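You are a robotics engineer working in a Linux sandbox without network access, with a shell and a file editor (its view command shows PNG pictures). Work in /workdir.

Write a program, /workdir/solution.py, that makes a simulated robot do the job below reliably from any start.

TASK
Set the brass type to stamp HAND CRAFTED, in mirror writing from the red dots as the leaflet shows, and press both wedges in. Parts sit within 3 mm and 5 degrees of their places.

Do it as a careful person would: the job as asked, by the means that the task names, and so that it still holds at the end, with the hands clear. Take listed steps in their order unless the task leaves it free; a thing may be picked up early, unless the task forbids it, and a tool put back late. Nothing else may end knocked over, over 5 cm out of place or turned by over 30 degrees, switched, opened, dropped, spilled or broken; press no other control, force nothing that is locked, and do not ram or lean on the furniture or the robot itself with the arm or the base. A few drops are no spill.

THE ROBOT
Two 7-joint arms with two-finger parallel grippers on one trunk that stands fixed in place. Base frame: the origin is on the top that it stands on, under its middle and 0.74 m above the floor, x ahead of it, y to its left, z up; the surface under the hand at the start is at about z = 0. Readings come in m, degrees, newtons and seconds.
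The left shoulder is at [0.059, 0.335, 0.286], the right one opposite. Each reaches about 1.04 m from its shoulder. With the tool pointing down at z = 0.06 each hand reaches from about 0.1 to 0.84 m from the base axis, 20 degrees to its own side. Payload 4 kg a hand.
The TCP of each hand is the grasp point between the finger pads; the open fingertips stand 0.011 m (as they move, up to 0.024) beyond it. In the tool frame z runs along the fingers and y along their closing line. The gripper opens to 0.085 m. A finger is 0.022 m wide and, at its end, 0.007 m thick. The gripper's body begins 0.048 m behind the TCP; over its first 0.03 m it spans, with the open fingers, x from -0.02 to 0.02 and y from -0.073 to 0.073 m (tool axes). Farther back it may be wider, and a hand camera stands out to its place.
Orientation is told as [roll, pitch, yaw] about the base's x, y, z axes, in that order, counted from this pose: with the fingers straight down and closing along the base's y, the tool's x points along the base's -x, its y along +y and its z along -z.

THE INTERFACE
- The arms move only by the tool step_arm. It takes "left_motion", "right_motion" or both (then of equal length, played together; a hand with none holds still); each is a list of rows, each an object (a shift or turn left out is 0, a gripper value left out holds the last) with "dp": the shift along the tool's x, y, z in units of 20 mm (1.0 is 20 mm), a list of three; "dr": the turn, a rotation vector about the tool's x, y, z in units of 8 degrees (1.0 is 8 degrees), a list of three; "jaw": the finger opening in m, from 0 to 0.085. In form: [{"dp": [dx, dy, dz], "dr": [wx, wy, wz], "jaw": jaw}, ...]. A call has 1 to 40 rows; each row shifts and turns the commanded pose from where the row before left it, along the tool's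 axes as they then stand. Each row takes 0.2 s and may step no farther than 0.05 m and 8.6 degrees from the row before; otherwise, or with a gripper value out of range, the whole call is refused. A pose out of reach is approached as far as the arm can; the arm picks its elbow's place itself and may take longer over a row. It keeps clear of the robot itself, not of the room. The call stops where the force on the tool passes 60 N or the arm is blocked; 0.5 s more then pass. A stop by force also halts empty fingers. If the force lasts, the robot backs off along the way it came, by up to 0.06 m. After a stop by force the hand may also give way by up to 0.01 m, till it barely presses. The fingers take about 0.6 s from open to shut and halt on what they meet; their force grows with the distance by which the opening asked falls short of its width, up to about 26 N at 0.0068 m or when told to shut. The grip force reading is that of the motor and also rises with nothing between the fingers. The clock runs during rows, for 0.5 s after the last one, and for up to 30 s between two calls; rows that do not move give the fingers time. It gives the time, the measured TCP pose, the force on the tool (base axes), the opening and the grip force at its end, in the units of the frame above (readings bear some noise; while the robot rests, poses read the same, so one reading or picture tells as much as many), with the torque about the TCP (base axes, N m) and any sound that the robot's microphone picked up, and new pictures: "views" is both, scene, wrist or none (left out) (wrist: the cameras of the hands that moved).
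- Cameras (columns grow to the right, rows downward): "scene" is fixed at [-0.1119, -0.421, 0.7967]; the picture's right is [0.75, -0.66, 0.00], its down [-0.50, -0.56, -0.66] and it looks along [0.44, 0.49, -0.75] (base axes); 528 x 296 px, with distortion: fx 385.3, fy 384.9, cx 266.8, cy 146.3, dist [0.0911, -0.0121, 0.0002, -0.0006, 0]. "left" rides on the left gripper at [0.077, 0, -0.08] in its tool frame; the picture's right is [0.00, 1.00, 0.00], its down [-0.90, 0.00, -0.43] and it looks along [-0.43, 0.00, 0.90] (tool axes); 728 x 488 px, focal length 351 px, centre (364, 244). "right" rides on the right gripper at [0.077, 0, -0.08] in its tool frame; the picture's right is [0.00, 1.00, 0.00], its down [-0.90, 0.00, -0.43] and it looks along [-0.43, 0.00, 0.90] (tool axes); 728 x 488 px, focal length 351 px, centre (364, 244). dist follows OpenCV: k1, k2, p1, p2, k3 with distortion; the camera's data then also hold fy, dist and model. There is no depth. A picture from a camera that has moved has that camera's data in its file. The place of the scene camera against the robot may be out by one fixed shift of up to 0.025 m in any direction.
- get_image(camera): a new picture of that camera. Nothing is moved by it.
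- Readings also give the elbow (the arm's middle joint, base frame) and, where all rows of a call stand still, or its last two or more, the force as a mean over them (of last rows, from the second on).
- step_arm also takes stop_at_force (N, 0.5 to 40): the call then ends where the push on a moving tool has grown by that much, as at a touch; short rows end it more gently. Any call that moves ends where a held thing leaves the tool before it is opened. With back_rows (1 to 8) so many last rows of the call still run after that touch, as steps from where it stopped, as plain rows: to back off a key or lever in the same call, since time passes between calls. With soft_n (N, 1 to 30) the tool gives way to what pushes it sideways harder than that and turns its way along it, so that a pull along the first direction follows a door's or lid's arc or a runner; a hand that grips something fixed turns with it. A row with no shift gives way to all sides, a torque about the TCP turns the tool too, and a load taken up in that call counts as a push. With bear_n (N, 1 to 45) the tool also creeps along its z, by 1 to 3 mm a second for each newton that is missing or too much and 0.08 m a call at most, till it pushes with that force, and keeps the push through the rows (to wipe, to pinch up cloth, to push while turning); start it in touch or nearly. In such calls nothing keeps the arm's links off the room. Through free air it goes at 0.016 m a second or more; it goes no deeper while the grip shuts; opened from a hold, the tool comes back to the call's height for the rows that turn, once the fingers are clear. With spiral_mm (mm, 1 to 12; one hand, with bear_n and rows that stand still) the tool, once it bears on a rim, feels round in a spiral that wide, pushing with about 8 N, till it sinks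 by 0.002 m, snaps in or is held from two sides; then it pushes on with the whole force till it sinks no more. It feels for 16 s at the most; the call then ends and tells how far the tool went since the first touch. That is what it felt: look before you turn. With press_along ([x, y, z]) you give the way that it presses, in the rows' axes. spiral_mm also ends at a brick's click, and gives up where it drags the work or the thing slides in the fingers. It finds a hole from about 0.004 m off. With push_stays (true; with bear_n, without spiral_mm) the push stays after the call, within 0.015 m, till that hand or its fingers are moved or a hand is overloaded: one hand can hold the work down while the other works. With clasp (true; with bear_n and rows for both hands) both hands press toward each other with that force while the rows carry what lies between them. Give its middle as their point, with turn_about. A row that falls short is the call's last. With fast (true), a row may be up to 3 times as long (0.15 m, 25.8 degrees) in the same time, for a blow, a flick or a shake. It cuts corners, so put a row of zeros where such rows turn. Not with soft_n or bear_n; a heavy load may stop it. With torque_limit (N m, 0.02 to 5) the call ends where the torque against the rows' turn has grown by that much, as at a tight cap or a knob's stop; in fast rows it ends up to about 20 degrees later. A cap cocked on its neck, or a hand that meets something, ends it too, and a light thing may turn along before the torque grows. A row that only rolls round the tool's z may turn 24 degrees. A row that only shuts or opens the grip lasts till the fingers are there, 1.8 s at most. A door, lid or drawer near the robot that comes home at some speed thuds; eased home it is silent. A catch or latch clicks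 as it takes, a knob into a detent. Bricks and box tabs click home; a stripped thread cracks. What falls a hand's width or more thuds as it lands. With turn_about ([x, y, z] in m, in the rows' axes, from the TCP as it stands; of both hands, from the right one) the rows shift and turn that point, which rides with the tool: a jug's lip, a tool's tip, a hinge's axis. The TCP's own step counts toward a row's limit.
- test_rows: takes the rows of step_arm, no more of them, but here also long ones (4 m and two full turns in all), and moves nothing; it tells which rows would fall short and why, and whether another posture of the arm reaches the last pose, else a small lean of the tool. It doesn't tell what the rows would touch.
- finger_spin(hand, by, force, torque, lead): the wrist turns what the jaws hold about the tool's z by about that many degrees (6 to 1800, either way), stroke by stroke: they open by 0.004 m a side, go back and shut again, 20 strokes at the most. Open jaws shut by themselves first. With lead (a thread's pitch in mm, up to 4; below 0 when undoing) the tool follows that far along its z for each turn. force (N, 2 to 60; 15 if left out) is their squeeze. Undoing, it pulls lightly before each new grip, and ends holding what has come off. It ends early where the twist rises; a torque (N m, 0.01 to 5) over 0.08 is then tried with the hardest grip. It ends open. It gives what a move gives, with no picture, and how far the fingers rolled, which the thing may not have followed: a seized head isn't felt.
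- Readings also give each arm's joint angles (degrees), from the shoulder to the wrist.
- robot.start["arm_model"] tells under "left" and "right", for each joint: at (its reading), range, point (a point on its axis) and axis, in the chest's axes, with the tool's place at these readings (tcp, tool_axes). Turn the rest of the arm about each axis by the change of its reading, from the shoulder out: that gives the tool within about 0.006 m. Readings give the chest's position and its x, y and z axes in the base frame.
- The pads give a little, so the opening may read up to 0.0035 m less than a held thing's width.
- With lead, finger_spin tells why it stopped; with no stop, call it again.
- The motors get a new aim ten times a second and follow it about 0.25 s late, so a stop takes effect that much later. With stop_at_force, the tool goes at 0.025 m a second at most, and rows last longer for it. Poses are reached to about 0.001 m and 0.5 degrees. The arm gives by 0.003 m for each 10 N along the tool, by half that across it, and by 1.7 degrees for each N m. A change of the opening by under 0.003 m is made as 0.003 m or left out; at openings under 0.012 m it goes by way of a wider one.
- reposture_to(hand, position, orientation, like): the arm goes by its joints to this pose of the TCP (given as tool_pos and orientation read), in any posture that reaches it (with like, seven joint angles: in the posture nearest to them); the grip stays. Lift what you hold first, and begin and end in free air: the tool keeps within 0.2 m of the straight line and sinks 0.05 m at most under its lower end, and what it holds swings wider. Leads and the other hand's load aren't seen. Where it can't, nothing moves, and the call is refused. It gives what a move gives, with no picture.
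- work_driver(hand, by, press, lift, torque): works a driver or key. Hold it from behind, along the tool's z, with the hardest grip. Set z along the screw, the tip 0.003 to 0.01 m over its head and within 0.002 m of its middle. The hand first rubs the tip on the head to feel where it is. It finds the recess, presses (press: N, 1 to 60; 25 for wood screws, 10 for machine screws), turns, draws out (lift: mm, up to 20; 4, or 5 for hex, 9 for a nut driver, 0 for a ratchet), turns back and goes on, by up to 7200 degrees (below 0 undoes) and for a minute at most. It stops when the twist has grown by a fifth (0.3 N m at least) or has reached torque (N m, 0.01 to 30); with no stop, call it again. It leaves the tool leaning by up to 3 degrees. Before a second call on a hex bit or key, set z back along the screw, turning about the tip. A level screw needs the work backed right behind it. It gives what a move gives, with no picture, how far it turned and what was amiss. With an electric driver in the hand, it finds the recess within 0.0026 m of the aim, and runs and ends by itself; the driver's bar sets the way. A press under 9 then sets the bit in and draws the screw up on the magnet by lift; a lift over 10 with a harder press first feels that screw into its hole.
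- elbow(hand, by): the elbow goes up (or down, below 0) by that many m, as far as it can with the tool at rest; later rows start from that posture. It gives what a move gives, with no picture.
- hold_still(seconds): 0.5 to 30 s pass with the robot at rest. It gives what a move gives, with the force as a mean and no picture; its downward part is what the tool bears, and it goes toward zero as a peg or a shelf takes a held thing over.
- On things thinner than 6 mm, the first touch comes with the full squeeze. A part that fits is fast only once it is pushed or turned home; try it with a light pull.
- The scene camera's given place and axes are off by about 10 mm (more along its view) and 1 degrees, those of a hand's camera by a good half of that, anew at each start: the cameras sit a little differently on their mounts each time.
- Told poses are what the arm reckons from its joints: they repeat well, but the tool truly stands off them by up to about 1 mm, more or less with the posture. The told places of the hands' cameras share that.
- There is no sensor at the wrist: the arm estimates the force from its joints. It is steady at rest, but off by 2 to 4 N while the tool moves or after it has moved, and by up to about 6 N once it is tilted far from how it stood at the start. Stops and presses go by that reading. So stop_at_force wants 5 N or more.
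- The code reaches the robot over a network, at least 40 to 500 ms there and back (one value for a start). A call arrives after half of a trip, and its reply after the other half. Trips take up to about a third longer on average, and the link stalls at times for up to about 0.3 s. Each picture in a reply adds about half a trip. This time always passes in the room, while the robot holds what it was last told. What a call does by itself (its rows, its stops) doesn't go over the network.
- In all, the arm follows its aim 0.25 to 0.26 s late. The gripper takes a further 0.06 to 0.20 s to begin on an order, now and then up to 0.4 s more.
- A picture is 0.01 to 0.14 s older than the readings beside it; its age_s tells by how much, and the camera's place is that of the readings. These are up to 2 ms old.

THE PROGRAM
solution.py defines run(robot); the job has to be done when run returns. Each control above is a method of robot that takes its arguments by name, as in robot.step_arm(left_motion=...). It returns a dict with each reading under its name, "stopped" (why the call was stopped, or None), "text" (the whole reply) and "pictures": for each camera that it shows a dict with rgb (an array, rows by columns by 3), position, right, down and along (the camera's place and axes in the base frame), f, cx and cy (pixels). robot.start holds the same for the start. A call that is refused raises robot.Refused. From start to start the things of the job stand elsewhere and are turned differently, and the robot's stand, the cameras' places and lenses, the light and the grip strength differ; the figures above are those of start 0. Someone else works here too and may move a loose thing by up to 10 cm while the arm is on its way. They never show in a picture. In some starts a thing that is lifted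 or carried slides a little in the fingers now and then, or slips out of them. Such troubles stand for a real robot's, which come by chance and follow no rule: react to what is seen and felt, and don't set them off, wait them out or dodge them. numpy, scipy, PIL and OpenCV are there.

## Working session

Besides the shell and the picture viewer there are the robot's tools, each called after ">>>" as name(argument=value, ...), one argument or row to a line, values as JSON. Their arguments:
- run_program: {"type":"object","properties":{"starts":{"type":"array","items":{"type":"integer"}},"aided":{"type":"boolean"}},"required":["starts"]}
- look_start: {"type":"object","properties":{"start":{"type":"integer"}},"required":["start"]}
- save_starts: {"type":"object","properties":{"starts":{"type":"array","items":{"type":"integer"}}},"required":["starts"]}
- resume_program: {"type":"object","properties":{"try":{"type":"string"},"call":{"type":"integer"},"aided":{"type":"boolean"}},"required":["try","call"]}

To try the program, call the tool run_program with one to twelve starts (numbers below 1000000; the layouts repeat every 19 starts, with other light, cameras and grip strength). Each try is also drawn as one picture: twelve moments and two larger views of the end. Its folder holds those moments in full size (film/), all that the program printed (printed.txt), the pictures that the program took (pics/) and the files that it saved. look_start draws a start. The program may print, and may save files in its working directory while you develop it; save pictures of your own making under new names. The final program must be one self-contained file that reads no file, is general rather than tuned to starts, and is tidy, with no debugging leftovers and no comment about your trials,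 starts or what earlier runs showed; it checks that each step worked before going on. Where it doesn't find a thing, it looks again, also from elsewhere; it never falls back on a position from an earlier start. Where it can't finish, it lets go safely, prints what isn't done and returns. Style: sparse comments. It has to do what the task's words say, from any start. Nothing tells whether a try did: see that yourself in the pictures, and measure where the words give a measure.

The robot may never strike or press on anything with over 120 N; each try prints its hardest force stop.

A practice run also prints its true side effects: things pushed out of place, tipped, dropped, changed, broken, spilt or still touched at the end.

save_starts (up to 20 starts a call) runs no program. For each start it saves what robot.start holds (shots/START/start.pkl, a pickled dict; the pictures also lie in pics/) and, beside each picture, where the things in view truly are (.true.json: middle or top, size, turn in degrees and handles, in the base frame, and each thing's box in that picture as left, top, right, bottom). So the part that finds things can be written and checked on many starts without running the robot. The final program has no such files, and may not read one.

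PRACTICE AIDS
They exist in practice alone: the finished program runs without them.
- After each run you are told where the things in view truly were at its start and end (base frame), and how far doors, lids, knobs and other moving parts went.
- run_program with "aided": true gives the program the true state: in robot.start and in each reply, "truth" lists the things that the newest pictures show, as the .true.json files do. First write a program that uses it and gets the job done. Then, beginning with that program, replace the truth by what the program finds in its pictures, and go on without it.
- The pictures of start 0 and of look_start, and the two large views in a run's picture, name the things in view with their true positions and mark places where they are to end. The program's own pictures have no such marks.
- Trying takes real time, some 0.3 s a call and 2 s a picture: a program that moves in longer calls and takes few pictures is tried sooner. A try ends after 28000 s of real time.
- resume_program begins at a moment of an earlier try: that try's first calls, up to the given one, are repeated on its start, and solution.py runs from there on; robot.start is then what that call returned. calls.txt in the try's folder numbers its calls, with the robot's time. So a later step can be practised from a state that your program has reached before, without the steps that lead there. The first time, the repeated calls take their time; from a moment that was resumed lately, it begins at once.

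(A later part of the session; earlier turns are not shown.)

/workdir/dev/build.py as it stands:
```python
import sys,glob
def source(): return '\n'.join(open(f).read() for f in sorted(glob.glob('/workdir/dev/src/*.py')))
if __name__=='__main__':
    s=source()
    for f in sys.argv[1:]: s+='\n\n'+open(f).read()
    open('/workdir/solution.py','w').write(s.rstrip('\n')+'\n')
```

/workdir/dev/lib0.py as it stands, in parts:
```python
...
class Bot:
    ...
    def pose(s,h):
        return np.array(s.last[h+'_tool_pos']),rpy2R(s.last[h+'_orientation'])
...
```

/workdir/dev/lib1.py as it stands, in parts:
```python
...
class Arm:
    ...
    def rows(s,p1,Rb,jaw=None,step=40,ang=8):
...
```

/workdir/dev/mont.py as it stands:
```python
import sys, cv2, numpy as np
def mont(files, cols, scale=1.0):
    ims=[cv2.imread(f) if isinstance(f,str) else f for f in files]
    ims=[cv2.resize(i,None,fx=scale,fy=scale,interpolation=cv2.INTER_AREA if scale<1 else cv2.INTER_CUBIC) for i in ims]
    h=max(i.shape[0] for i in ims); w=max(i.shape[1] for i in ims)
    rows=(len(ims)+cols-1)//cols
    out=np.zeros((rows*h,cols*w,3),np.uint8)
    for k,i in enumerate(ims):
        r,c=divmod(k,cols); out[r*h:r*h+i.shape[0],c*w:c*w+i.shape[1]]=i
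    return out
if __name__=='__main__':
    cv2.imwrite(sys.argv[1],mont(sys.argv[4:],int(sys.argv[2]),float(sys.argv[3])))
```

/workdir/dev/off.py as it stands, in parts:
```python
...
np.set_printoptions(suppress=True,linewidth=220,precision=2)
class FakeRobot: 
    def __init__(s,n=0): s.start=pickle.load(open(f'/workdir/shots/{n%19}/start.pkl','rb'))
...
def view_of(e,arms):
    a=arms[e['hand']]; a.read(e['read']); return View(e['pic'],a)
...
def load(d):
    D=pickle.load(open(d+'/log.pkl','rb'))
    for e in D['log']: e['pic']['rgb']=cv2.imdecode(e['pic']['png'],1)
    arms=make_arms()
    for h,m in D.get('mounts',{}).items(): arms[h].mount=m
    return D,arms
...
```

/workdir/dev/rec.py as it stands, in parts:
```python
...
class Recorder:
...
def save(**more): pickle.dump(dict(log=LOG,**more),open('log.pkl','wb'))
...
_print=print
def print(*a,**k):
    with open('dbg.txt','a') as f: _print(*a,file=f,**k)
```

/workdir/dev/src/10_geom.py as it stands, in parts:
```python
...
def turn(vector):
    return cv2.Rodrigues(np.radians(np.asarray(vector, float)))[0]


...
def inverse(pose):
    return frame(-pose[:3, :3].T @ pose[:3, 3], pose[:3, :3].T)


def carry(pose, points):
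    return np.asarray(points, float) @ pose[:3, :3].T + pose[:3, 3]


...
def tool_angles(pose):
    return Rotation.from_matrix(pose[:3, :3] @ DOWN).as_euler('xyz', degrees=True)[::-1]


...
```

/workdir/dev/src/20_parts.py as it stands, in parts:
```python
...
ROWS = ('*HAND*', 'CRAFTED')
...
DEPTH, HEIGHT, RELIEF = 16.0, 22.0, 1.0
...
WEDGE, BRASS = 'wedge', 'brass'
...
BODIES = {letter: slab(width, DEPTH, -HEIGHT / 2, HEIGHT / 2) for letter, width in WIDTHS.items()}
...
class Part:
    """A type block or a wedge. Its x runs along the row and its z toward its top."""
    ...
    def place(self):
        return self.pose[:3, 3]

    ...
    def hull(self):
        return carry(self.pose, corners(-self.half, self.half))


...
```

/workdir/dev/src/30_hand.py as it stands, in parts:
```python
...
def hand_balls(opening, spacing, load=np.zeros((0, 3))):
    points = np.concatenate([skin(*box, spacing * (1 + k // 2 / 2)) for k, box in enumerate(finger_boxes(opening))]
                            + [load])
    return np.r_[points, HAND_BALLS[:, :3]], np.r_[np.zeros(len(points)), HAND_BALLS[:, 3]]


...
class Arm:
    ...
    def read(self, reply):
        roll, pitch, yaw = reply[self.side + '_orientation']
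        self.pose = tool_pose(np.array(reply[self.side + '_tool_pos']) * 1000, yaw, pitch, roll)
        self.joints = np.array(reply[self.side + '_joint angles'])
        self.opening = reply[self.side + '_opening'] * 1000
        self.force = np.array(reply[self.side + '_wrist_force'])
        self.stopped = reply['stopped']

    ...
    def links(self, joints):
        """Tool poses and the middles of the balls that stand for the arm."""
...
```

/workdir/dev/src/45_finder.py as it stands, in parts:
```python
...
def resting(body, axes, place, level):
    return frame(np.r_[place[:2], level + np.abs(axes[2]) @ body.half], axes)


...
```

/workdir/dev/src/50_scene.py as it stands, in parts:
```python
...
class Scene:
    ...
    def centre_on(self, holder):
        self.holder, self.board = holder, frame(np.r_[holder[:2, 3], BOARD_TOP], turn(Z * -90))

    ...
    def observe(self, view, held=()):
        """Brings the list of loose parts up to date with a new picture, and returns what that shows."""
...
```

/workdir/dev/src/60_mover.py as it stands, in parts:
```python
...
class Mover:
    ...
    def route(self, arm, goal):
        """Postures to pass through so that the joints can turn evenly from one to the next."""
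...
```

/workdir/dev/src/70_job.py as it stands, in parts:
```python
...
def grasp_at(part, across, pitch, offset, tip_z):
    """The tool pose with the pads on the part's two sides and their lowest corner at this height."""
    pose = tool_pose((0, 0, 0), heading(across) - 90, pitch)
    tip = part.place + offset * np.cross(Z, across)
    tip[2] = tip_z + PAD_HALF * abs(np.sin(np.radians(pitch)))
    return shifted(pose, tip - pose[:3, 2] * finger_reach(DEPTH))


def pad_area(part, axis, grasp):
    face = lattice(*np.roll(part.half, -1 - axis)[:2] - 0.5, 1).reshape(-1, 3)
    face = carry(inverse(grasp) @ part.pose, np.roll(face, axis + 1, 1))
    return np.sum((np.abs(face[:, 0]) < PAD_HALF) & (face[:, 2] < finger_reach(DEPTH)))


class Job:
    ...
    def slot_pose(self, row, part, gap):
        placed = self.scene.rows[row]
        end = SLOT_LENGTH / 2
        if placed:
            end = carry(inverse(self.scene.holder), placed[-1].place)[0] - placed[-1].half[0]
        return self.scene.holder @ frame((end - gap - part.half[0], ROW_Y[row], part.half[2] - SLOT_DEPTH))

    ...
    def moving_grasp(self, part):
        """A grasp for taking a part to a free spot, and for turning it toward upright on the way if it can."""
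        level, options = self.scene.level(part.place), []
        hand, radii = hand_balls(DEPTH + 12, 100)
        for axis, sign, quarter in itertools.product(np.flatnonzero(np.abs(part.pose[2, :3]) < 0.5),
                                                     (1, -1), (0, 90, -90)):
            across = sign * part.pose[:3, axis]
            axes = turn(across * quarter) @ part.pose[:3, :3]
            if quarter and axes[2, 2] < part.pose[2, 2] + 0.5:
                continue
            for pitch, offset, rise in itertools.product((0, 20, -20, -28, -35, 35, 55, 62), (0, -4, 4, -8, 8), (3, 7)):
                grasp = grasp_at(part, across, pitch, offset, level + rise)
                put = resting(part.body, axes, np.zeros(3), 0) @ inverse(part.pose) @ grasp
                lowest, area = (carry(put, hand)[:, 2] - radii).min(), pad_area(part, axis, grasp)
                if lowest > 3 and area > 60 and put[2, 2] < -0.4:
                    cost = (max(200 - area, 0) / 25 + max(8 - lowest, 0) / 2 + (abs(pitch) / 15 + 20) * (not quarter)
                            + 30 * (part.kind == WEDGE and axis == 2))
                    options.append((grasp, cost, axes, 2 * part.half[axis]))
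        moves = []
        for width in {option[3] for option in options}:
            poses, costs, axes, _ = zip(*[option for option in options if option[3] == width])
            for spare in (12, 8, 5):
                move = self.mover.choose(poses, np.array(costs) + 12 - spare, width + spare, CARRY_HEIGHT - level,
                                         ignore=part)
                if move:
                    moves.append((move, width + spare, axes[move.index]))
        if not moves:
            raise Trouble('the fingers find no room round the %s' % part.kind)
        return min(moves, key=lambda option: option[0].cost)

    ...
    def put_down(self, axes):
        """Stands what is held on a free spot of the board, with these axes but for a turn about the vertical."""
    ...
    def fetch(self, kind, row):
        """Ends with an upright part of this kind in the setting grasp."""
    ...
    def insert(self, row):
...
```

```bash
cd /workdir; sed -n '130,175p' runs/010_start0/trace.txt | cut -c1-140
```

```text
130 252.2 step l [383.9 296.5  99.5] [ 0.  -0.1 57.5] q [  3  22  -4 126   3  32 114] o 16.1 F [-0.9 -2.5 -4.9]  
131 256.6 repo l [352.7  -0.6  99. ] [ 0.1 -0.1 89.6] q [ 48  33   0 104   0  43  42] o 16.1 F [-1.5 -0.3 -1.5]  
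132 257.4 step l [352.7  -0.6  98.8] [ 0.1 -0.1 90.1] q [ 48  33   0 104   0  43  42] o 16.1 F [-2.1  0.  -1.4]  
133 258.4 step l [353.2  -3.   85.7] [ 0.1 -0.1 90.1] q [ 48  34   0 104   0  41  42] o 16.1 F [ 0.3 -0.3 -0.9]  
134 260.3 step l [352.9  -2.5  60.6] [ 0.1  0.  90.1] q [ 48  37   0 106   0  37  42] o 16.1 F [-1.5 -0.1  4.4]  
135 261.7 step l [353.   -3.9  60.7] [ 0.1 -0.6 90.3] q [ 49  38   0 105   0  38  41] o 16.1 F [-1.1  7.9  7.1]  
136 263.1 step l [352.9  -3.9  60.7] [ 0.1 -0.6 90.3] q [ 49  38   0 105   0  38  41] o 23.1 F [-0.2 -1.  -0.7]  
137 264.3 step l [352.8  -4.4  97.1] [ 0.   0.5 89.4] q [ 48  33  -1 104   0  42  42] o 23.1 F [ 0.2  1.6 -1.3]  
138 265.1 step l [352.7  -4.4  97.2] [ 0.   0.5 89.4] q [ 48  33  -1 104   0  42  42] o 23.1 F [ 0.2  1.7 -1.2]  
139 268.3 repo l [379.9 330.8 210.8] [  0.2   0.1 179.9] q [  2   8   2 117  -1  55   1] o 23.1 F [ 1.6 -1.3 -2. ]  
140 271.5 repo r [ 336.  -231.4   92.4] [  0.1 -15.  115.5] q [  5  24   1 129 -25  35 -47] o 22.7 F [ 2.4 -0.1  1.4]  
141 272.5 step r [ 336.  -231.5   92.4] [  0.1 -15.  115.5] q [  5  24   1 129 -25  35 -47] o 39.9 F [ 2.4 -0.3  1.5]  
142 273.3 step r [ 336.  -231.5   92.4] [  0.1 -15.  115.5] q [  5  24   1 129 -25  35 -47] o 39.9 F [ 2.4 -0.3  1.3]  
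143 277.0 repo r [ 334.7 -227.    89.1] [   0.     0.2 -170.3] q [ 19  21  -1 132   1  27 -12] o 39.9 F [ 0.6 -1.   0.2]  
144 277.9 step r [ 334.6 -227.1   89. ] [   0.     0.2 -170.3] q [ 19  21  -1 132   1  27 -12] o 28.0 F [ 0.3 -1.   0.1]  
145 280.7 step r [ 333.9 -227.1   39. ] [   0.     0.1 -170.3] q [ 20  30  -1 135   2  15 -12] o 28.0 F [ 1.2 -0.8  0.7]  
146 281.9 step r [ 333.9 -227.1   39.1] [   0.     0.1 -170.3] q [ 20  30  -1 135   2  15 -12] o 16.1 F [ 1.1 -0.6  1.2]  
147 283.1 step r [ 333.8 -227.1   89.8] [   0.     0.2 -170.3] q [ 19  21  -1 132   1  27 -12] o 16.1 F [ 1.6 -0.6  0.2]  
148 284.8 repo r [ 350.1 -154.9   89.2] [   0.1    0.1 -170.3] q [ 30  25  -1 124   1  31 -22] o 16.1 F [ 0.8 -0.2  0.9]  
149 285.9 step r [ 350.3 -155.4   59.2] [   0.     0.2 -170.3] q [ 30  29  -1 126   1  25 -22] o 16.1 F [ 1.3 -0.5  0.4]  
150 287.6 step r [ 350.5 -155.5   38.8] [   0.1    0.1 -170.3] q [ 30  32  -1 126   1  21 -22] o 16.1 F [ 0.8 -0.5  4.2]  
151 289.1 step r [ 350.4 -155.6   37.8] [   0.1    0.1 -170.3] q [ 30  32  -1 126   1  21 -22] o 22.7 F [1.2 0.  1. ]  
152 290.2 step r [ 349.6 -154.9   88. ] [   0.     0.2 -170.3] q [ 30  25  -1 124   1  31 -22] o 22.7 F [ 1.4  0.  -0.8]  
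153 293.2 repo r [ 352.8 -159.3   91.5] [  0.1 -15.1 114.6] q [ 17  26   1 124 -28  35 -58] o 22.7 F [ 2.5 -0.7 -0.4]  
154 294.6 step r [ 352.3 -160.2   90.7] [  0.  -15.1 114.6] q [ 17  26   1 124 -28  35 -58] o 39.9 F [ 1.7  0.5 -0.1]  
155 295.4 step r [ 352.3 -160.3   90.7] [  0.  -15.1 114.6] q [ 17  26   1 124 -28  35 -58] o 39.9 F [ 1.7  0.5 -0.1]  
156 299.6 repo r [ 350.7 -154.7   89.1] [   0.1    0.1 -170.6] q [ 31  25   0 124   0  31 -22] o 39.9 F [1.2 0.3 0.2]  
157 300.7 step r [ 350.6 -154.7   89.1] [   0.1    0.1 -170.7] q [ 31  25   0 124   0  31 -22] o 28.0 F [1.2 0.4 0.1]  
158 303.5 step r [ 350.6 -155.2   39.2] [   0.1    0.1 -170.7] q [ 31  32   0 126   0  21 -22] o 28.0 F [ 1.2 -1.4  1.2]  
159 304.7 step r [ 350.7 -155.1   39.1] [   0.1    0.1 -170.7] q [ 31  32   0 126   0  21 -22] o 16.1 F [ 1.2 -1.4  1.1]  
160 305.9 step r [ 350.8 -154.5   89.7] [   0.1    0.1 -170.7] q [ 31  25   0 124   0  31 -22] o 16.1 F [1.3 0.  1.1]  
161 307.2 step r [ 349.9 -155.6   89.4] [   0.1    0.1 -170.7] q [ 31  25   0 124   0  31 -22] o 16.1 F [ 1.4 -0.2  1.4]  
162 308.4 step r [ 350.2 -155.7   58.8] [   0.1    0.1 -170.7] q [ 31  29   0 126   0  25 -22] o 16.1 F [ 1.  -1.3  0.8]  
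163 310.1 step r [ 350.4 -155.5   38.9] [   0.1    0.2 -170.7] q [ 31  32   0 127   0  21 -22] o 16.1 F [ 0.6 -0.7  5.4]  
164 312.1 step r [ 350.3 -155.6   38.9] [   0.1    0.1 -170.7] q [ 31  32   0 126   0  21 -22] o 22.7 F [ 0.9 -0.7  1.1]  
165 313.3 step r [ 349.7 -155.1   88.6] [  -0.1   -0.4 -170.6] q [ 30  25   0 124   0  32 -21] o 22.7 F [0.8 0.  0.4]  
166 316.4 repo r [ 352.1 -159.6   92.5] [ -0.1 -14.9 114.3] q [ 17  26   1 125 -27  35 -59] o 22.7 F [ 2.1 -0.4  0.2]  
167 317.4 step r [ 352.2 -159.5   92.4] [ -0.1 -14.9 114.3] q [ 17  26   1 125 -27  35 -59] o 39.9 F [ 2.  -0.3  0.3]  
168 318.1 step r [ 352.2 -159.5   92.4] [ -0.1 -14.9 114.3] q [ 17  26   1 125 -27  35 -59] o 39.9 F [ 1.8 -0.2  0.1]  
169 322.1 repo r [ 350.3 -154.7   88.7] [   0.     0.  -170.9] q [ 30  25  -2 124   1  31 -23] o 39.9 F [ 0.9 -0.4  1.9]  
170 323.1 step r [ 350.3 -154.6   89.8] [   0.    0. -171.] q [ 30  25  -2 124   1  31 -23] o 28.0 F [ 1.3 -0.2  1. ]  
171 325.8 step r [ 350.3 -154.6   39.2] [   0.    0. -171.] q [ 30  32  -1 126   2  21 -24] o 28.0 F [ 1.3 -0.2  0.6]  
172 326.8 step r [ 350.3 -154.5   39.3] [   0.    0. -171.] q [ 30  32  -1 126   2  21 -24] o 16.1 F [ 1.3 -0.1  1.1]  
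173 328.0 step r [ 350.4 -154.6   89.6] [   0.    0. -171.] q [ 30  25  -2 124   1  31 -23] o 16.1 F [ 2.5  0.5 -1.2]  
174 329.4 step r [ 349.7 -155.7   89.3] [   0.    0. -171.] q [ 30  25  -2 124   1  31 -23] o 16.1 F [ 3.   1.2 -0.6]  
175 330.6 step r [ 349.7 -155.4   59. ] [   0.    0. -171.] q [ 30  29  -1 126   2  25 -23] o 16.1 F [ 1.5 -0.4  0.8]  
```

View /workdir/start0/pics/000_right.png

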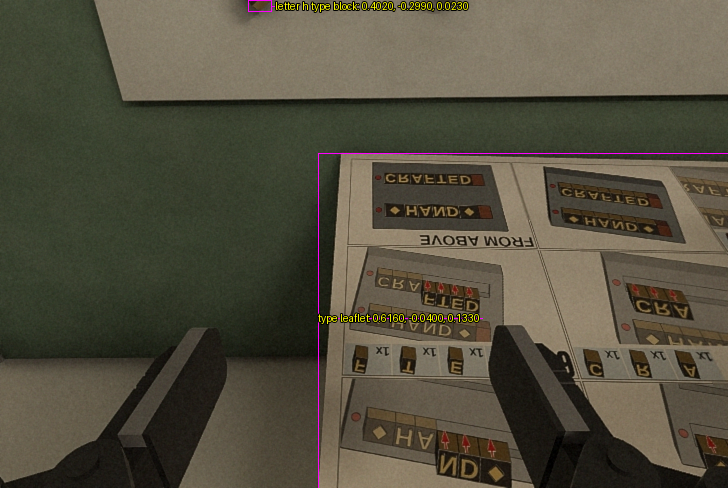

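```bash
cd /workdir; python3 - <<'E'
import sys; sys.path.insert(0,'dev')
from mont import mont
import glob,cv2
f=sorted(glob.glob('runs/002_start0/pics/*.png'))
f=[x for x in f if '000' not in x.split('/')[-1]]
cv2.imwrite('dev/m.png',mont(f,5,0.35))
print([x.split('/')[-1] for x in f])
E
```

```text
['003_left.png', '006_left.png', '008_left.png', '010_left.png', '013_left.png', '015_left.png', '019_left.png', '021_left.png', '023_left.png', '025_left.png', '028_left.png', '031_right.png', '034_right.png', '036_right.png', '039_right.png']
```

View /workdir/dev/m.png

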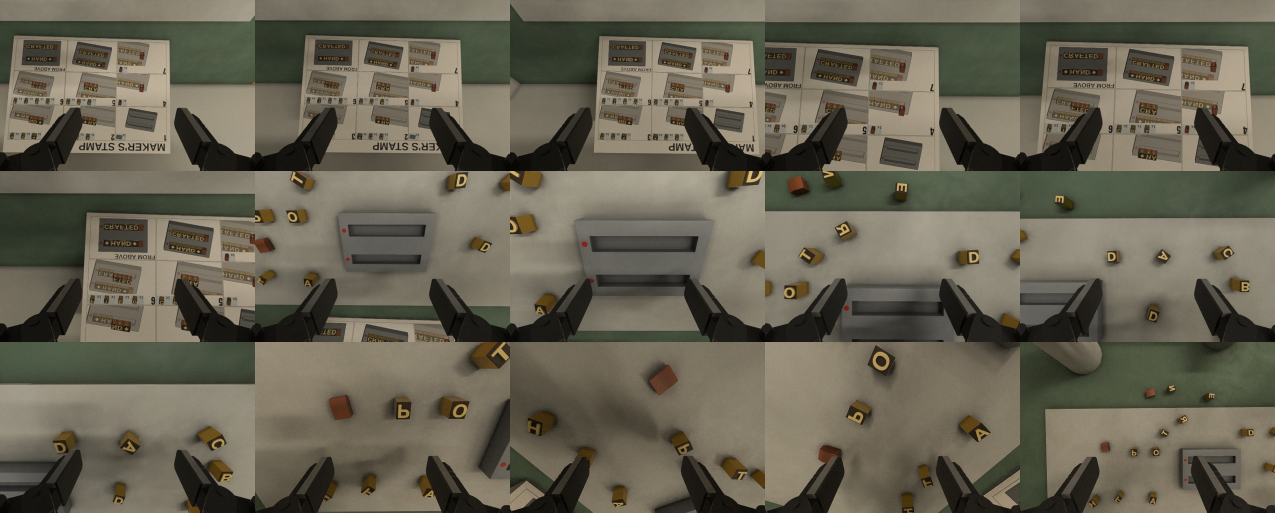

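```bash
cd /workdir; python3 - <<'E'
import cv2,numpy as np
a=cv2.imread('runs/002_start0/pics/006_left.png')[90:450,120:620]
a=cv2.rotate(a,cv2.ROTATE_180)
cv2.imwrite('dev/m.png',np.clip(cv2.resize(a,None,fx=2.5,fy=2.5,interpolation=cv2.INTER_CUBIC)*1.4,0,255).astype(np.uint8))
E
```

```text
(no output)
```

View /workdir/dev/m.png

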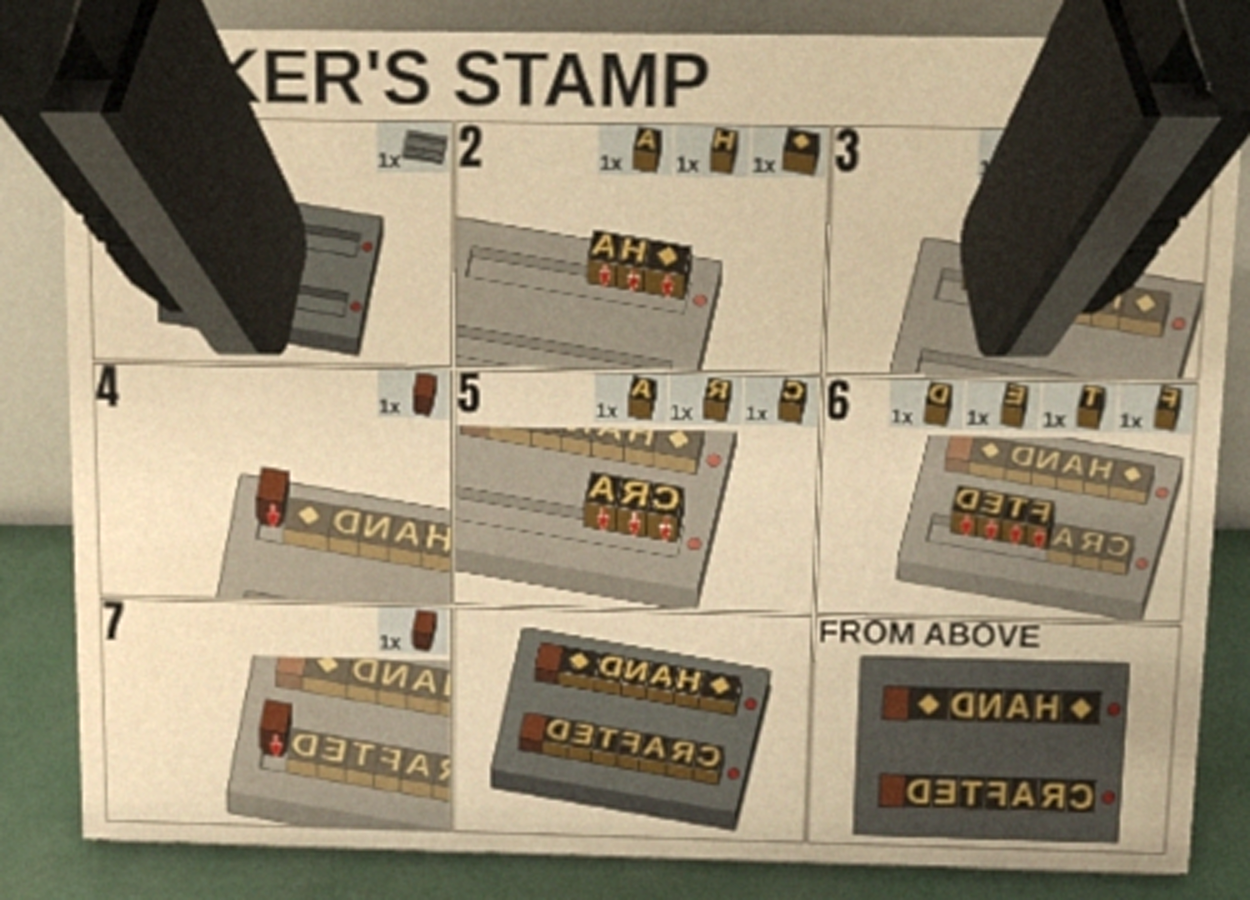

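```bash
cd /workdir; cat > dev/t6.py <<'E'
import sys; sys.path.insert(0,'/workdir/dev')
from off import *
D,arms=load('runs/010_start0')
job=Job(FakeRobot(0)); job.scene.centre_on(D['holder'])
for a in job.mover.arms: a.joints=job.mover.parking[a][1]
e=D['log'][-1]; print(e['n'],e['hand'])
for e in D['log'][-3:]:
    v=view_of(e,arms)
    for p in job.scene.observe(v):
        if p.kind==WEDGE: print(p.place,p.pose[:3,:3].round(2).tolist(),p.fit,p.detail); part=p
hand,radii=hand_balls(DEPTH+12,100)
level=12
for axis,sign,quarter in itertools.product(np.flatnonzero(np.abs(part.pose[2,:3])<.5),(1,-1),(90,-90)):
    across=sign*part.pose[:3,axis]; axes=turn(across*quarter)@part.pose[:3,:3]
    if axes[2,2]<part.pose[2,2]+.5: continue
    for pitch in (0,20,-20,-28,-35,35,55,62):
      for offset in (0,-4,4):
        grasp=grasp_at(part,across,pitch,offset,level+3)
        put=resting(part.body,axes,np.zeros(3),0)@inverse(part.pose)@grasp
        h=carry(put,hand)[:,2]-radii; g=carry(grasp,hand)[:,2]-radii-level
        print(axis,sign,quarter,pitch,offset,'put pitch',tool_angles(put)[1].round(),'low',h.min().round(1),h.argmin()-len(h),'grasp low',g.min().round(1),g.argmin()-len(g),'area',pad_area(part,axis,grasp))
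E
python3 dev/t6.py
```

```text
285 right
[ 349.59 -154.6    18.  ] [[0.0, -0.12, 0.99], [0.0, 0.99, 0.12], [-1.0, 0.0, 0.0]] 0.7290583872641084 2.20847117997099
[ 350.06 -155.54   18.  ] [[0.0, -0.12, 0.99], [0.0, 0.99, 0.12], [-1.0, 0.0, 0.0]] 0.7390267555808354 2.2116434810382137
[ 350.16 -154.38   18.  ] [[0.0, -0.12, 0.99], [0.0, 0.99, 0.12], [-1.0, 0.0, 0.0]] 0.7001495213324158 2.2163586498683445
1 1 -90 0 0 put pitch -90.0 low -99.5 -2 grasp low 3.6 -73 area 168
1 1 -90 0 -4 put pitch -90.0 low -95.5 -2 grasp low 3.6 -73 area 144
1 1 -90 0 4 put pitch -90.0 low -103.5 -2 grasp low 3.6 -73 area 136
1 1 -90 20 0 put pitch -70.0 low -56.3 -2 grasp low 3.5 -73 area 99
1 1 -90 20 -4 put pitch -70.0 low -52.3 -2 grasp low 3.5 -73 area 68
1 1 -90 20 4 put pitch -70.0 low -60.3 -2 grasp low 3.5 -73 area 105
1 1 -90 -20 0 put pitch -70.0 low -133.1 -2 grasp low 3.5 -69 area 99
1 1 -90 -20 -4 put pitch -70.0 low -129.1 -2 grasp low 3.5 -69 area 105
1 1 -90 -20 4 put pitch -70.0 low -137.1 -2 grasp low 3.5 -69 area 68
1 1 -90 -28 0 put pitch -62.0 low -162.9 -5 grasp low 3.5 -69 area 74
1 1 -90 -28 -4 put pitch -62.0 low -158.9 -5 grasp low 3.5 -69 area 86
1 1 -90 -28 4 put pitch -62.0 low -166.9 -5 grasp low 3.5 -69 area 43
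1 1 -90 -35 0 put pitch -55.0 low -192.5 -5 grasp low 3.5 -69 area 62
1 1 -90 -35 -4 put pitch -55.0 low -188.5 -5 grasp low 3.5 -69 area 76
1 1 -90 -35 4 put pitch -55.0 low -196.5 -5 grasp low 3.5 -69 area 32
1 1 -90 35 0 put pitch -55.0 low -20.7 -2 grasp low 3.5 -73 area 62
1 1 -90 35 -4 put pitch -55.0 low -16.7 -2 grasp low 3.5 -73 area 32
1 1 -90 35 4 put pitch -55.0 low -24.7 -2 grasp low 3.5 -73 area 76
1 1 -90 55 0 put pitch -35.0 low 4.7 -69 grasp low 3.3 -73 area 55
1 1 -90 55 -4 put pitch -35.0 low 8.7 -69 grasp low 3.3 -73 area 27
1 1 -90 55 4 put pitch -35.0 low 0.7 -69 grasp low 3.3 -73 area 72
1 1 -90 62 0 put pitch -28.0 low 5.8 -69 grasp low 3.3 -73 area 57
1 1 -90 62 -4 put pitch -28.0 low 9.8 -69 grasp low 3.3 -73 area 30
1 1 -90 62 4 put pitch -28.0 low 1.8 -69 grasp low 3.3 -73 area 75
1 -1 90 0 0 put pitch 90.0 low -29.5 -5 grasp low 3.6 -73 area 168
1 -1 90 0 -4 put pitch 90.0 low -33.5 -5 grasp low 3.6 -73 area 136
1 -1 90 0 4 put pitch 90.0 low -25.5 -5 grasp low 3.6 -73 area 144
1 -1 90 20 0 put pitch 70.0 low -126.7 -5 grasp low 3.5 -73 area 99
1 -1 90 20 -4 put pitch 70.0 low -130.7 -5 grasp low 3.5 -73 area 68
1 -1 90 20 4 put pitch 70.0 low -122.7 -5 grasp low 3.5 -73 area 105
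1 -1 90 -20 0 put pitch 70.0 low 0.4 -73 grasp low 3.5 -69 area 99
1 -1 90 -20 -4 put pitch 70.0 low -3.6 -73 grasp low 3.5 -69 area 105
1 -1 90 -20 4 put pitch 70.0 low 4.4 -73 grasp low 3.5 -69 area 68
1 -1 90 -28 0 put pitch 62.0 low 1.1 -73 grasp low 3.5 -69 area 74
1 -1 90 -28 -4 put pitch 62.0 low -2.9 -73 grasp low 3.5 -69 area 86
1 -1 90 -28 4 put pitch 62.0 low 5.1 -73 grasp low 3.5 -69 area 43
1 -1 90 -35 0 put pitch 55.0 low 1.8 -73 grasp low 3.5 -69 area 62
1 -1 90 -35 -4 put pitch 55.0 low -2.2 -73 grasp low 3.5 -69 area 76
1 -1 90 -35 4 put pitch 55.0 low 5.8 -73 grasp low 3.5 -69 area 32
1 -1 90 35 0 put pitch 55.0 low -192.5 -5 grasp low 3.5 -73 area 62
1 -1 90 35 -4 put pitch 55.0 low -196.5 -5 grasp low 3.5 -73 area 32
1 -1 90 35 4 put pitch 55.0 low -188.5 -5 grasp low 3.5 -73 area 76
1 -1 90 55 0 put pitch 35.0 low -262.3 -5 grasp low 3.3 -73 area 55
1 -1 90 55 -4 put pitch 35.0 low -266.3 -5 grasp low 3.3 -73 area 27
1 -1 90 55 4 put pitch 35.0 low -258.3 -5 grasp low 3.3 -73 area 72
1 -1 90 62 0 put pitch 28.0 low -280.5 -5 grasp low 3.3 -73 area 57
1 -1 90 62 -4 put pitch 28.0 low -284.5 -5 grasp low 3.3 -73 area 30
1 -1 90 62 4 put pitch 28.0 low -276.5 -5 grasp low 3.3 -73 area 75<sys>:0: UserWarning: Gimbal lock detected. Setting third angle to zero since it is not possible to uniquely determine all angles.
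```

```bash
cd /workdir; python3 - <<'E'
import re
s=open('dev/src/70_job.py').read()
s=s.replace("""itertools.product((0, 20, -20, -28, -35, 35, 55, 62), (0, -4, 4, -8, 8), (3, 7)):""","""itertools.product((0, 20, -20, -28, -35, 35, 55, 62), range(-8, 9, 2), (2, 6)):""")
s=s.replace("if lowest > 3 and area > 60 and put[2, 2] < -0.4:","if lowest > 2 and area > 50 and put[2, 2] < -0.4:")
open('dev/src/70_job.py','w').write(s)
s=open('dev/rec.py').read()
s+='''
def plain(p): return dict(kind=p.kind,body=[k for k,b in BODIES.items() if b is p.body][0],pose=p.pose,fit=p.fit,detail=p.detail)
def unplain(d): return Part(d['kind'],BODIES[d['body']],d['pose'],d['fit'],d['detail'])
def checkpoint(job):
    s=job.scene
    pickle.dump(dict(mounts={a.side:a.mount for a in job.mover.arms},holder=s.holder,board=s.board,whites={a.side:w for a,w in s.whites.items()},
        parts=[plain(p) for p in s.parts],rows=[[plain(p) for p in r] for r in s.rows],start={k:job.robot.start[k] for k in('arm_model','chest position','chest axes')}),open('state_%03d.pkl'%job.robot.n,'wb'))
def restore(robot,f):
    d=pickle.load(open(f,'rb')); robot=Recorder(robot); robot.start=dict(robot.start,**d['start']); robot.n=int(f[-7:-4]); job=Job(robot); s=job.scene
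    s.holder,s.board=d['holder'],d['board']; s.parts=[unplain(p) for p in d['parts']]; s.rows=tuple([unplain(p) for p in r] for r in d['rows'])
    for a in job.mover.arms: a.mount=d['mounts'][a.side]; s.whites[a]=d['whites'][a.side]
    return robot,job
'''
open('dev/rec.py','w').write(s)
E
cat > dev/t7.py <<'E'
import sys,os; sys.path.insert(0,'/workdir/dev')
from off import *
D,arms=load('runs/010_start0')
r=FakeRobot(0); job=Job(r); job.scene.centre_on(D['holder'])
for a in job.mover.arms: a.mount=arms[a.side].mount
arms={a.side:a for a in job.mover.arms}
for k in ROWS[0]:
    p=Part(k,BODIES[k],np.eye(4),1,1); p.pose=job.slot_pose(0,p,0); job.scene.rows[0].append(p)
for e in D['log']:
    if 15<e['n']<=138: job.scene.observe(view_of(e,arms))
print([(p.kind,p.place.round().tolist()) for p in job.scene.parts])
exec(open('dev/rec.py').read()); r.n=138; os.chdir('runs/010_start0'); checkpoint(job)
E
python3 dev/t7.py; sed -n 136,140p runs/010_start0/calls.txt | cut -c1-150
cat > dev/x_try.py <<'E'
def run(robot):
    robot,job=restore(robot,'/workdir/runs/010_start0/state_138.pkl')
    job.scene.parts=[p for p in job.scene.parts if p.kind in 'OPBCRAFTED' or p.kind==WEDGE]
    try:
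        job.fetch(WEDGE,0); job.insert(0); checkpoint(job)
    finally:
        save(mounts={a.side:a.mount for a in job.mover.arms},holder=job.scene.holder)
E
python3 dev/build.py dev/rec.py dev/x_try.py
```

```text
[('B', [290.0, 232.0, 23.0]), ('C', [244.0, 209.0, 23.0]), ('H', [402.0, -299.0, 23.0]), ('F', [393.0, -243.0, 23.0]), ('P', [290.0, -206.0, 23.0]), ('O', [290.0, -159.0, 23.0]), ('T', [247.0, -139.0, 23.0]), ('A', [397.0, -166.0, 23.0]), ('wedge', [334.0, -227.0, 18.0]), ('N', [147.0, -120.0, 11.0]), ('R', [218.0, -97.0, 23.0]), ('wedge', [155.0, -169.0, 6.0]), ('D', [332.0, 108.0, 23.0]), ('E', [166.0, -30.0, 11.0]), ('A', [250.0, 121.0, 23.0]), ('*', [382.0, 294.0, 23.0]), ('brass', [352.0, 18.0, 31.0])]
136 263.1 s step_arm
137 264.3 s step_arm
138 265.1 s step_arm
139 268.3 s reposture_to
140 271.5 s reposture_to
```

>>> resume_program(
  try="010_start0",
  call=138,
  aided=true,
)

```text
start 0: the program crashed; ended at 290 s after 11 calls; force stops 0; side effects: type wedge is still touched; picture: runs/011_start0/film.png
truly, at the start (base frame, m): diamond type block middle [0.368, 0.219, 0.023], turned 14.0 degrees; letter h type block middle [0.402, -0.299, 0.023], turned 125.0 degrees; letter a type block middle [0.249, 0.121, 0.023], turned -37.0 degrees; letter n type block middle [0.147, -0.12, 0.011], turned 15.0 degrees; letter d type block middle [0.331, 0.107, 0.023], turned -108.0 degrees; diamond type block middle [0.382, 0.294, 0.023], turned 57.0 degrees; letter c type block middle [0.244, 0.208, 0.023], turned -143.0 degrees; letter r type block middle [0.218, -0.097, 0.023], turned 29.0 degrees; letter a type block middle [0.397, -0.166, 0.023], turned 79.0 degrees; letter f type block middle [0.393, -0.243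, 0.023], turned -130.0 degrees; letter t type block middle [0.248, -0.139, 0.023], turned 146.0 degrees; letter e type block middle [0.165, -0.03, 0.011], turned 175.0 degrees; letter d type block middle [0.249, 0.05, 0.023], turned -86.0 degrees; locking wedge middle [0.335, -0.227, 0.018], turned -170.0 degrees; locking wedge middle [0.155, -0.169, 0.006], turned -73.0 degrees; type leaflet middle [0.616, -0.04, 0.133], turned -92.0 degrees
truly, at the end (base frame, m): diamond type block middle [0.352, -0.078, 0.034], turned -90.0 degrees; letter h type block middle [0.352, -0.062, 0.034], turned 90.0 degrees; letter a type block middle [0.249, 0.121, 0.023], turned -37.0 degrees; letter n type block middle [0.352, -0.035, 0.034], turned 90.0 degrees; letter d type block middle [0.331, 0.107, 0.023], turned -108.0 degrees; diamond type block middle [0.352, -0.006, 0.034], turned 90.0 degrees; letter c type block middle [0.244, 0.208, 0.023], turned -143.0 degrees; letter r type block middle [0.218, -0.097, 0.023], turned 29.0 degrees; letter a type block middle [0.352, -0.049, 0.034], turned -90.0 degrees; letter f type block middle [0.393, -0.243, 0.023], turned -130.0 degrees; letter t type block middle [0.248, -0.139, 0.023], turned 146.0 degrees; letter e type block middle [0.165, -0.03, 0.011], turned 175.0 degrees; letter d type block middle [0.352, -0.022, 0.034], turned -90.0 degrees; locking wedge middle [0.401, -0.179, 0.162], turned -133.0 degrees; locking wedge middle [0.155, -0.169, 0.006], turned -73.0 degrees; letter o type block middle [0.29, -0.158, 0.023], turned -90.0 degrees
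Traceback (most recent call last):
  File "solution.py", line 942, in travel
    arm.repose(goal, stop)
    ~~~~~~~~~~^^^^^^^^^^^^
  File "solution.py", line 396, in repose
    self.read(self.robot.reposture_to(hand=self.side, position=(pose[:3, 3] / 1000).tolist(),
              ~~~~~~~~~~~~~~~~~~~~~~~^^^^^^^^^^^^^^^^^^^^^^^^^^^^^^^^^^^^^^^^^^^^^^^^^^^^^^^^
  File "solution.py", line 1305, in call
    r=getattr(s.r,name)(**kw)
Refused: it found no way there; nothing moved

During handling of the above exception, another exception occurred:

Traceback (most recent call last):
  File "solution.py", line 1339, in run
    job.fetch(WEDGE,0); job.insert(0); checkpoint(job)
    ~~~~~~~~~^^^^^^^^^
  File "solution.py", line 1239, in fetch
    self.bring_out(part)
    ~~~~~~~~~~~~~~^^^^^^
  File "solution.py", line 1226, in bring_out
    self.put_down(axes)
    ~~~~~~~~~~~~~^^^^^^
  File "solution.py", line 1207, in put_down
    self.mover.go(move)
    ~~~~~~~~~~~~~^^^^^^
  File "solution.py", line 959, in go
    self.travel(move.arm, move.hover, move.joints)
    ~~~~~~~~~~~^^^^^^^^^^^^^^^^^^^^^^^^^^^^^^^^^^^
  File "solution.py", line 944, in travel
    raise Trouble(str(refusal))
<run_path>.Trouble: it found no way there; nothing moved
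```

```bash
cd /workdir; cat runs/011_start0/trace.txt | cut -c1-140
```

```text
139 268.4 repo l [380.  330.4 209.9] [   0.1   -0.1 -179.9] q [  1   9   1 117   0  55   0] o 23.1 F [ 1.5 -1.7 -1.7]  
140 271.6 repo r [ 336.2 -231.3   92.2] [ -0.1 -15.  115.5] q [  5  24   0 129 -25  35 -47] o 22.7 F [ 2.2 -0.6  1.8]  
141 272.8 step r [ 336.2 -231.3   92.2] [ -0.1 -15.  115.6] q [  5  24   0 129 -25  35 -47] o 39.9 F [ 2.2 -0.7  1.7]  
142 273.5 step r [ 336.2 -231.3   92.2] [ -0.1 -15.  115.6] q [  5  24   0 129 -25  35 -47] o 39.9 F [ 2.2 -0.7  1.6]  
143 279.3 repo r [ 349.6 -224.    90.5] [   0.   -28.1 -170.2] q [ 33  40  24 105 -17  68  10] o 39.9 F [ 1.3  0.4 -1.6]  
144 280.3 step r [ 349.5 -224.1   90.4] [   0.   -28.1 -170.2] q [ 33  40  24 105 -17  68  10] o 28.0 F [ 1.3  0.3 -1.6]  
145 283.2 step r [ 349.6 -224.3   40.6] [   0.   -28.2 -170.2] q [ 31  46  22 106 -19  61  12] o 28.0 F [ 1.7 -0.5  0.7]  
146 284.4 step r [ 349.7 -224.3   40.7] [   0.   -28.1 -170.2] q [ 31  46  22 106 -19  61  12] o 16.1 F [ 1.8 -0.2  1. ]  
147 285.6 step r [ 350.  -224.3   90.8] [   0.   -28.1 -170.2] q [ 32  40  23 105 -16  68  10] o 16.1 F [ 1.3 -0.3 -1. ]  
148 289.6 repo r [ 393.2 -175.4  187.8] [  16.9    2.7 -106.1] q [ 37   9   3 125  19  35  25] o 16.1 F [1.  0.3 0.4]  
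```

```bash
cd /workdir; python3 - <<'E'
s=open('dev/rec.py').read()
s=s.replace("            r=getattr(s.r,name)(**kw)\n","""            try: r=getattr(s.r,name)(**kw)
            except s.Refused as e:
                with open('trace.txt','a') as f: _print('REFUSED',name,{k:(np.round(v,3).tolist() if isinstance(v,list) and 'motion' not in k else v) for k,v in kw.items()},e,file=f)
                raise
""")
open('dev/rec.py','w').write(s)
E
cat > dev/t8.py <<'E'
import sys,os; sys.path.insert(0,'/workdir/dev')
from off import *
exec(open('dev/rec.py').read()); print=_print
r,job=restore(FakeRobot(0),'/workdir/runs/010_start0/state_138.pkl')
for a in job.mover.arms: a.joints=job.mover.parking[a][1]
job.scene.parts=[p for p in job.scene.parts if p.kind in 'OPBCRAFTED' or p.kind==WEDGE]
part=[p for p in job.scene.parts if p.kind==WEDGE][0]
job.mover.arms[1].joints=np.array([5,24,0,129,-25,35,-47.])
t=time.time(); move,o,axes=job.moving_grasp(part); print(time.time()-t,move.cost,move.joints,tool_angles(move.pose))
arm=move.arm; arm.joints=move.joints; arm.pose=move.hover; arm.opening=16
job.scene.parts.remove(part); part.pose=inverse(move.pose)@part.pose; job.held=(arm,part); arm.load=part.hull()
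def go(m):
    print(m.cost,m.joints,m.pose[:3,3],tool_angles(m.pose)); st=job.mover.route(arm,m.joints); print(np.array(st))
    for a,b in zip([arm.joints]+st,st):
        P,L=arm.links(np.linspace(a,b,8)); print(P[:,:3,3].T, L[:,-1].T)
    raise SystemExit
job.mover.go=go
job.put_down(axes)
E
python3 dev/t8.py
```

```text
Traceback (most recent call last):
  File "/workdir/dev/t8.py", line 4, in <module>
    r,job=restore(FakeRobot(0),'/workdir/runs/010_start0/state_138.pkl')
          ~~~~~~~^^^^^^^^^^^^^^^^^^^^^^^^^^^^^^^^^^^^^^^^^^^^^^^^^^^^^^^
  File "<string>", line 34, in restore
  File "<string>", line 4, in __init__
AttributeError: 'FakeRobot' object has no attribute 'Refused'
```

```bash
cd /workdir; sed -i 's/^class FakeRobot: $/class FakeRobot:\n    class Refused(Exception): pass/' dev/off.py; python3 dev/t8.py; python3 -c "
import pickle; d=pickle.load(open('shots/0/start.pkl','rb')); print(d['arm_model']['right']['range'])"
```

```text
1.89029860496521 12.172521548752716 [ 33.4  40.2  25.  105.  -16.8  67.5  11.3] [-169.5  -28.     0. ]
7.994525687660812 [  69.5   51.6    0.   131.2 -129.8  -60.1   -2.5] [ 299.9 -275.2   37.9] [118.5  62.   -0. ]
[[  43.2   19.5   29.4  103.6  -40.7   53.    -4.1]
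 [  68.5   27.5   11.9  121.9 -119.8  -36.4  -13.7]
 [  69.5   51.6    0.   131.2 -129.8  -60.1   -2.5]]
[[ 349.6  368.7  387.6  405.9  423.1  439.2  453.8  466.6]
 [-224.6 -198.4 -172.2 -146.4 -121.4  -97.5  -75.1  -54.6]
 [  90.6  101.7  116.5  134.9  157.   182.5  211.4  243.4]] [[ 492.3  487.4  481.4  474.2  466.   457.   447.1  436.5]
 [-183.3 -178.1 -173.9 -170.9 -169.  -168.4 -169.1 -171.1]
 [ 362.4  387.2  411.8  436.2  460.1  483.6  506.6  528.9]]
[[466.6 489.1 505.7 515.  514.1 499.6 469.2 422.4]
 [-54.6   4.8  43.   58.4  51.7  24.8 -19.5 -77.1]
 [243.4 243.4 241.7 233.3 216.1 192.1 166.5 146.5]] [[ 436.5  418.9  397.6  373.1  345.7  315.9  284.4  251.5]
 [-171.1 -138.  -108.   -81.6  -59.   -40.6  -26.6  -17. ]
 [ 528.9  509.3  489.8  470.5  451.5  432.9  415.   397.9]]
[[ 422.4  404.1  385.6  367.1  348.9  331.5  315.1  299.9]
 [ -77.1 -104.1 -132.6 -162.  -191.6 -220.8 -248.8 -275.2]
 [ 146.5  123.   104.6   91.3   83.1   80.    81.7   87.9]] [[251.5 243.2 234.2 224.6 214.5 204.1 193.3 182.2]
 [-17.  -12.8 -10.7 -10.6 -12.3 -15.9 -21.1 -27.8]
 [397.9 371.6 345.9 321.  297.2 274.4 252.9 232.7]]
[[-175.0, 175.0], [-126.0, 126.0], [-175.0, 175.0], [2.0, 145.0], [-175.0, 175.0], [-117.0, 117.0], [-175.0, 175.0]]
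```

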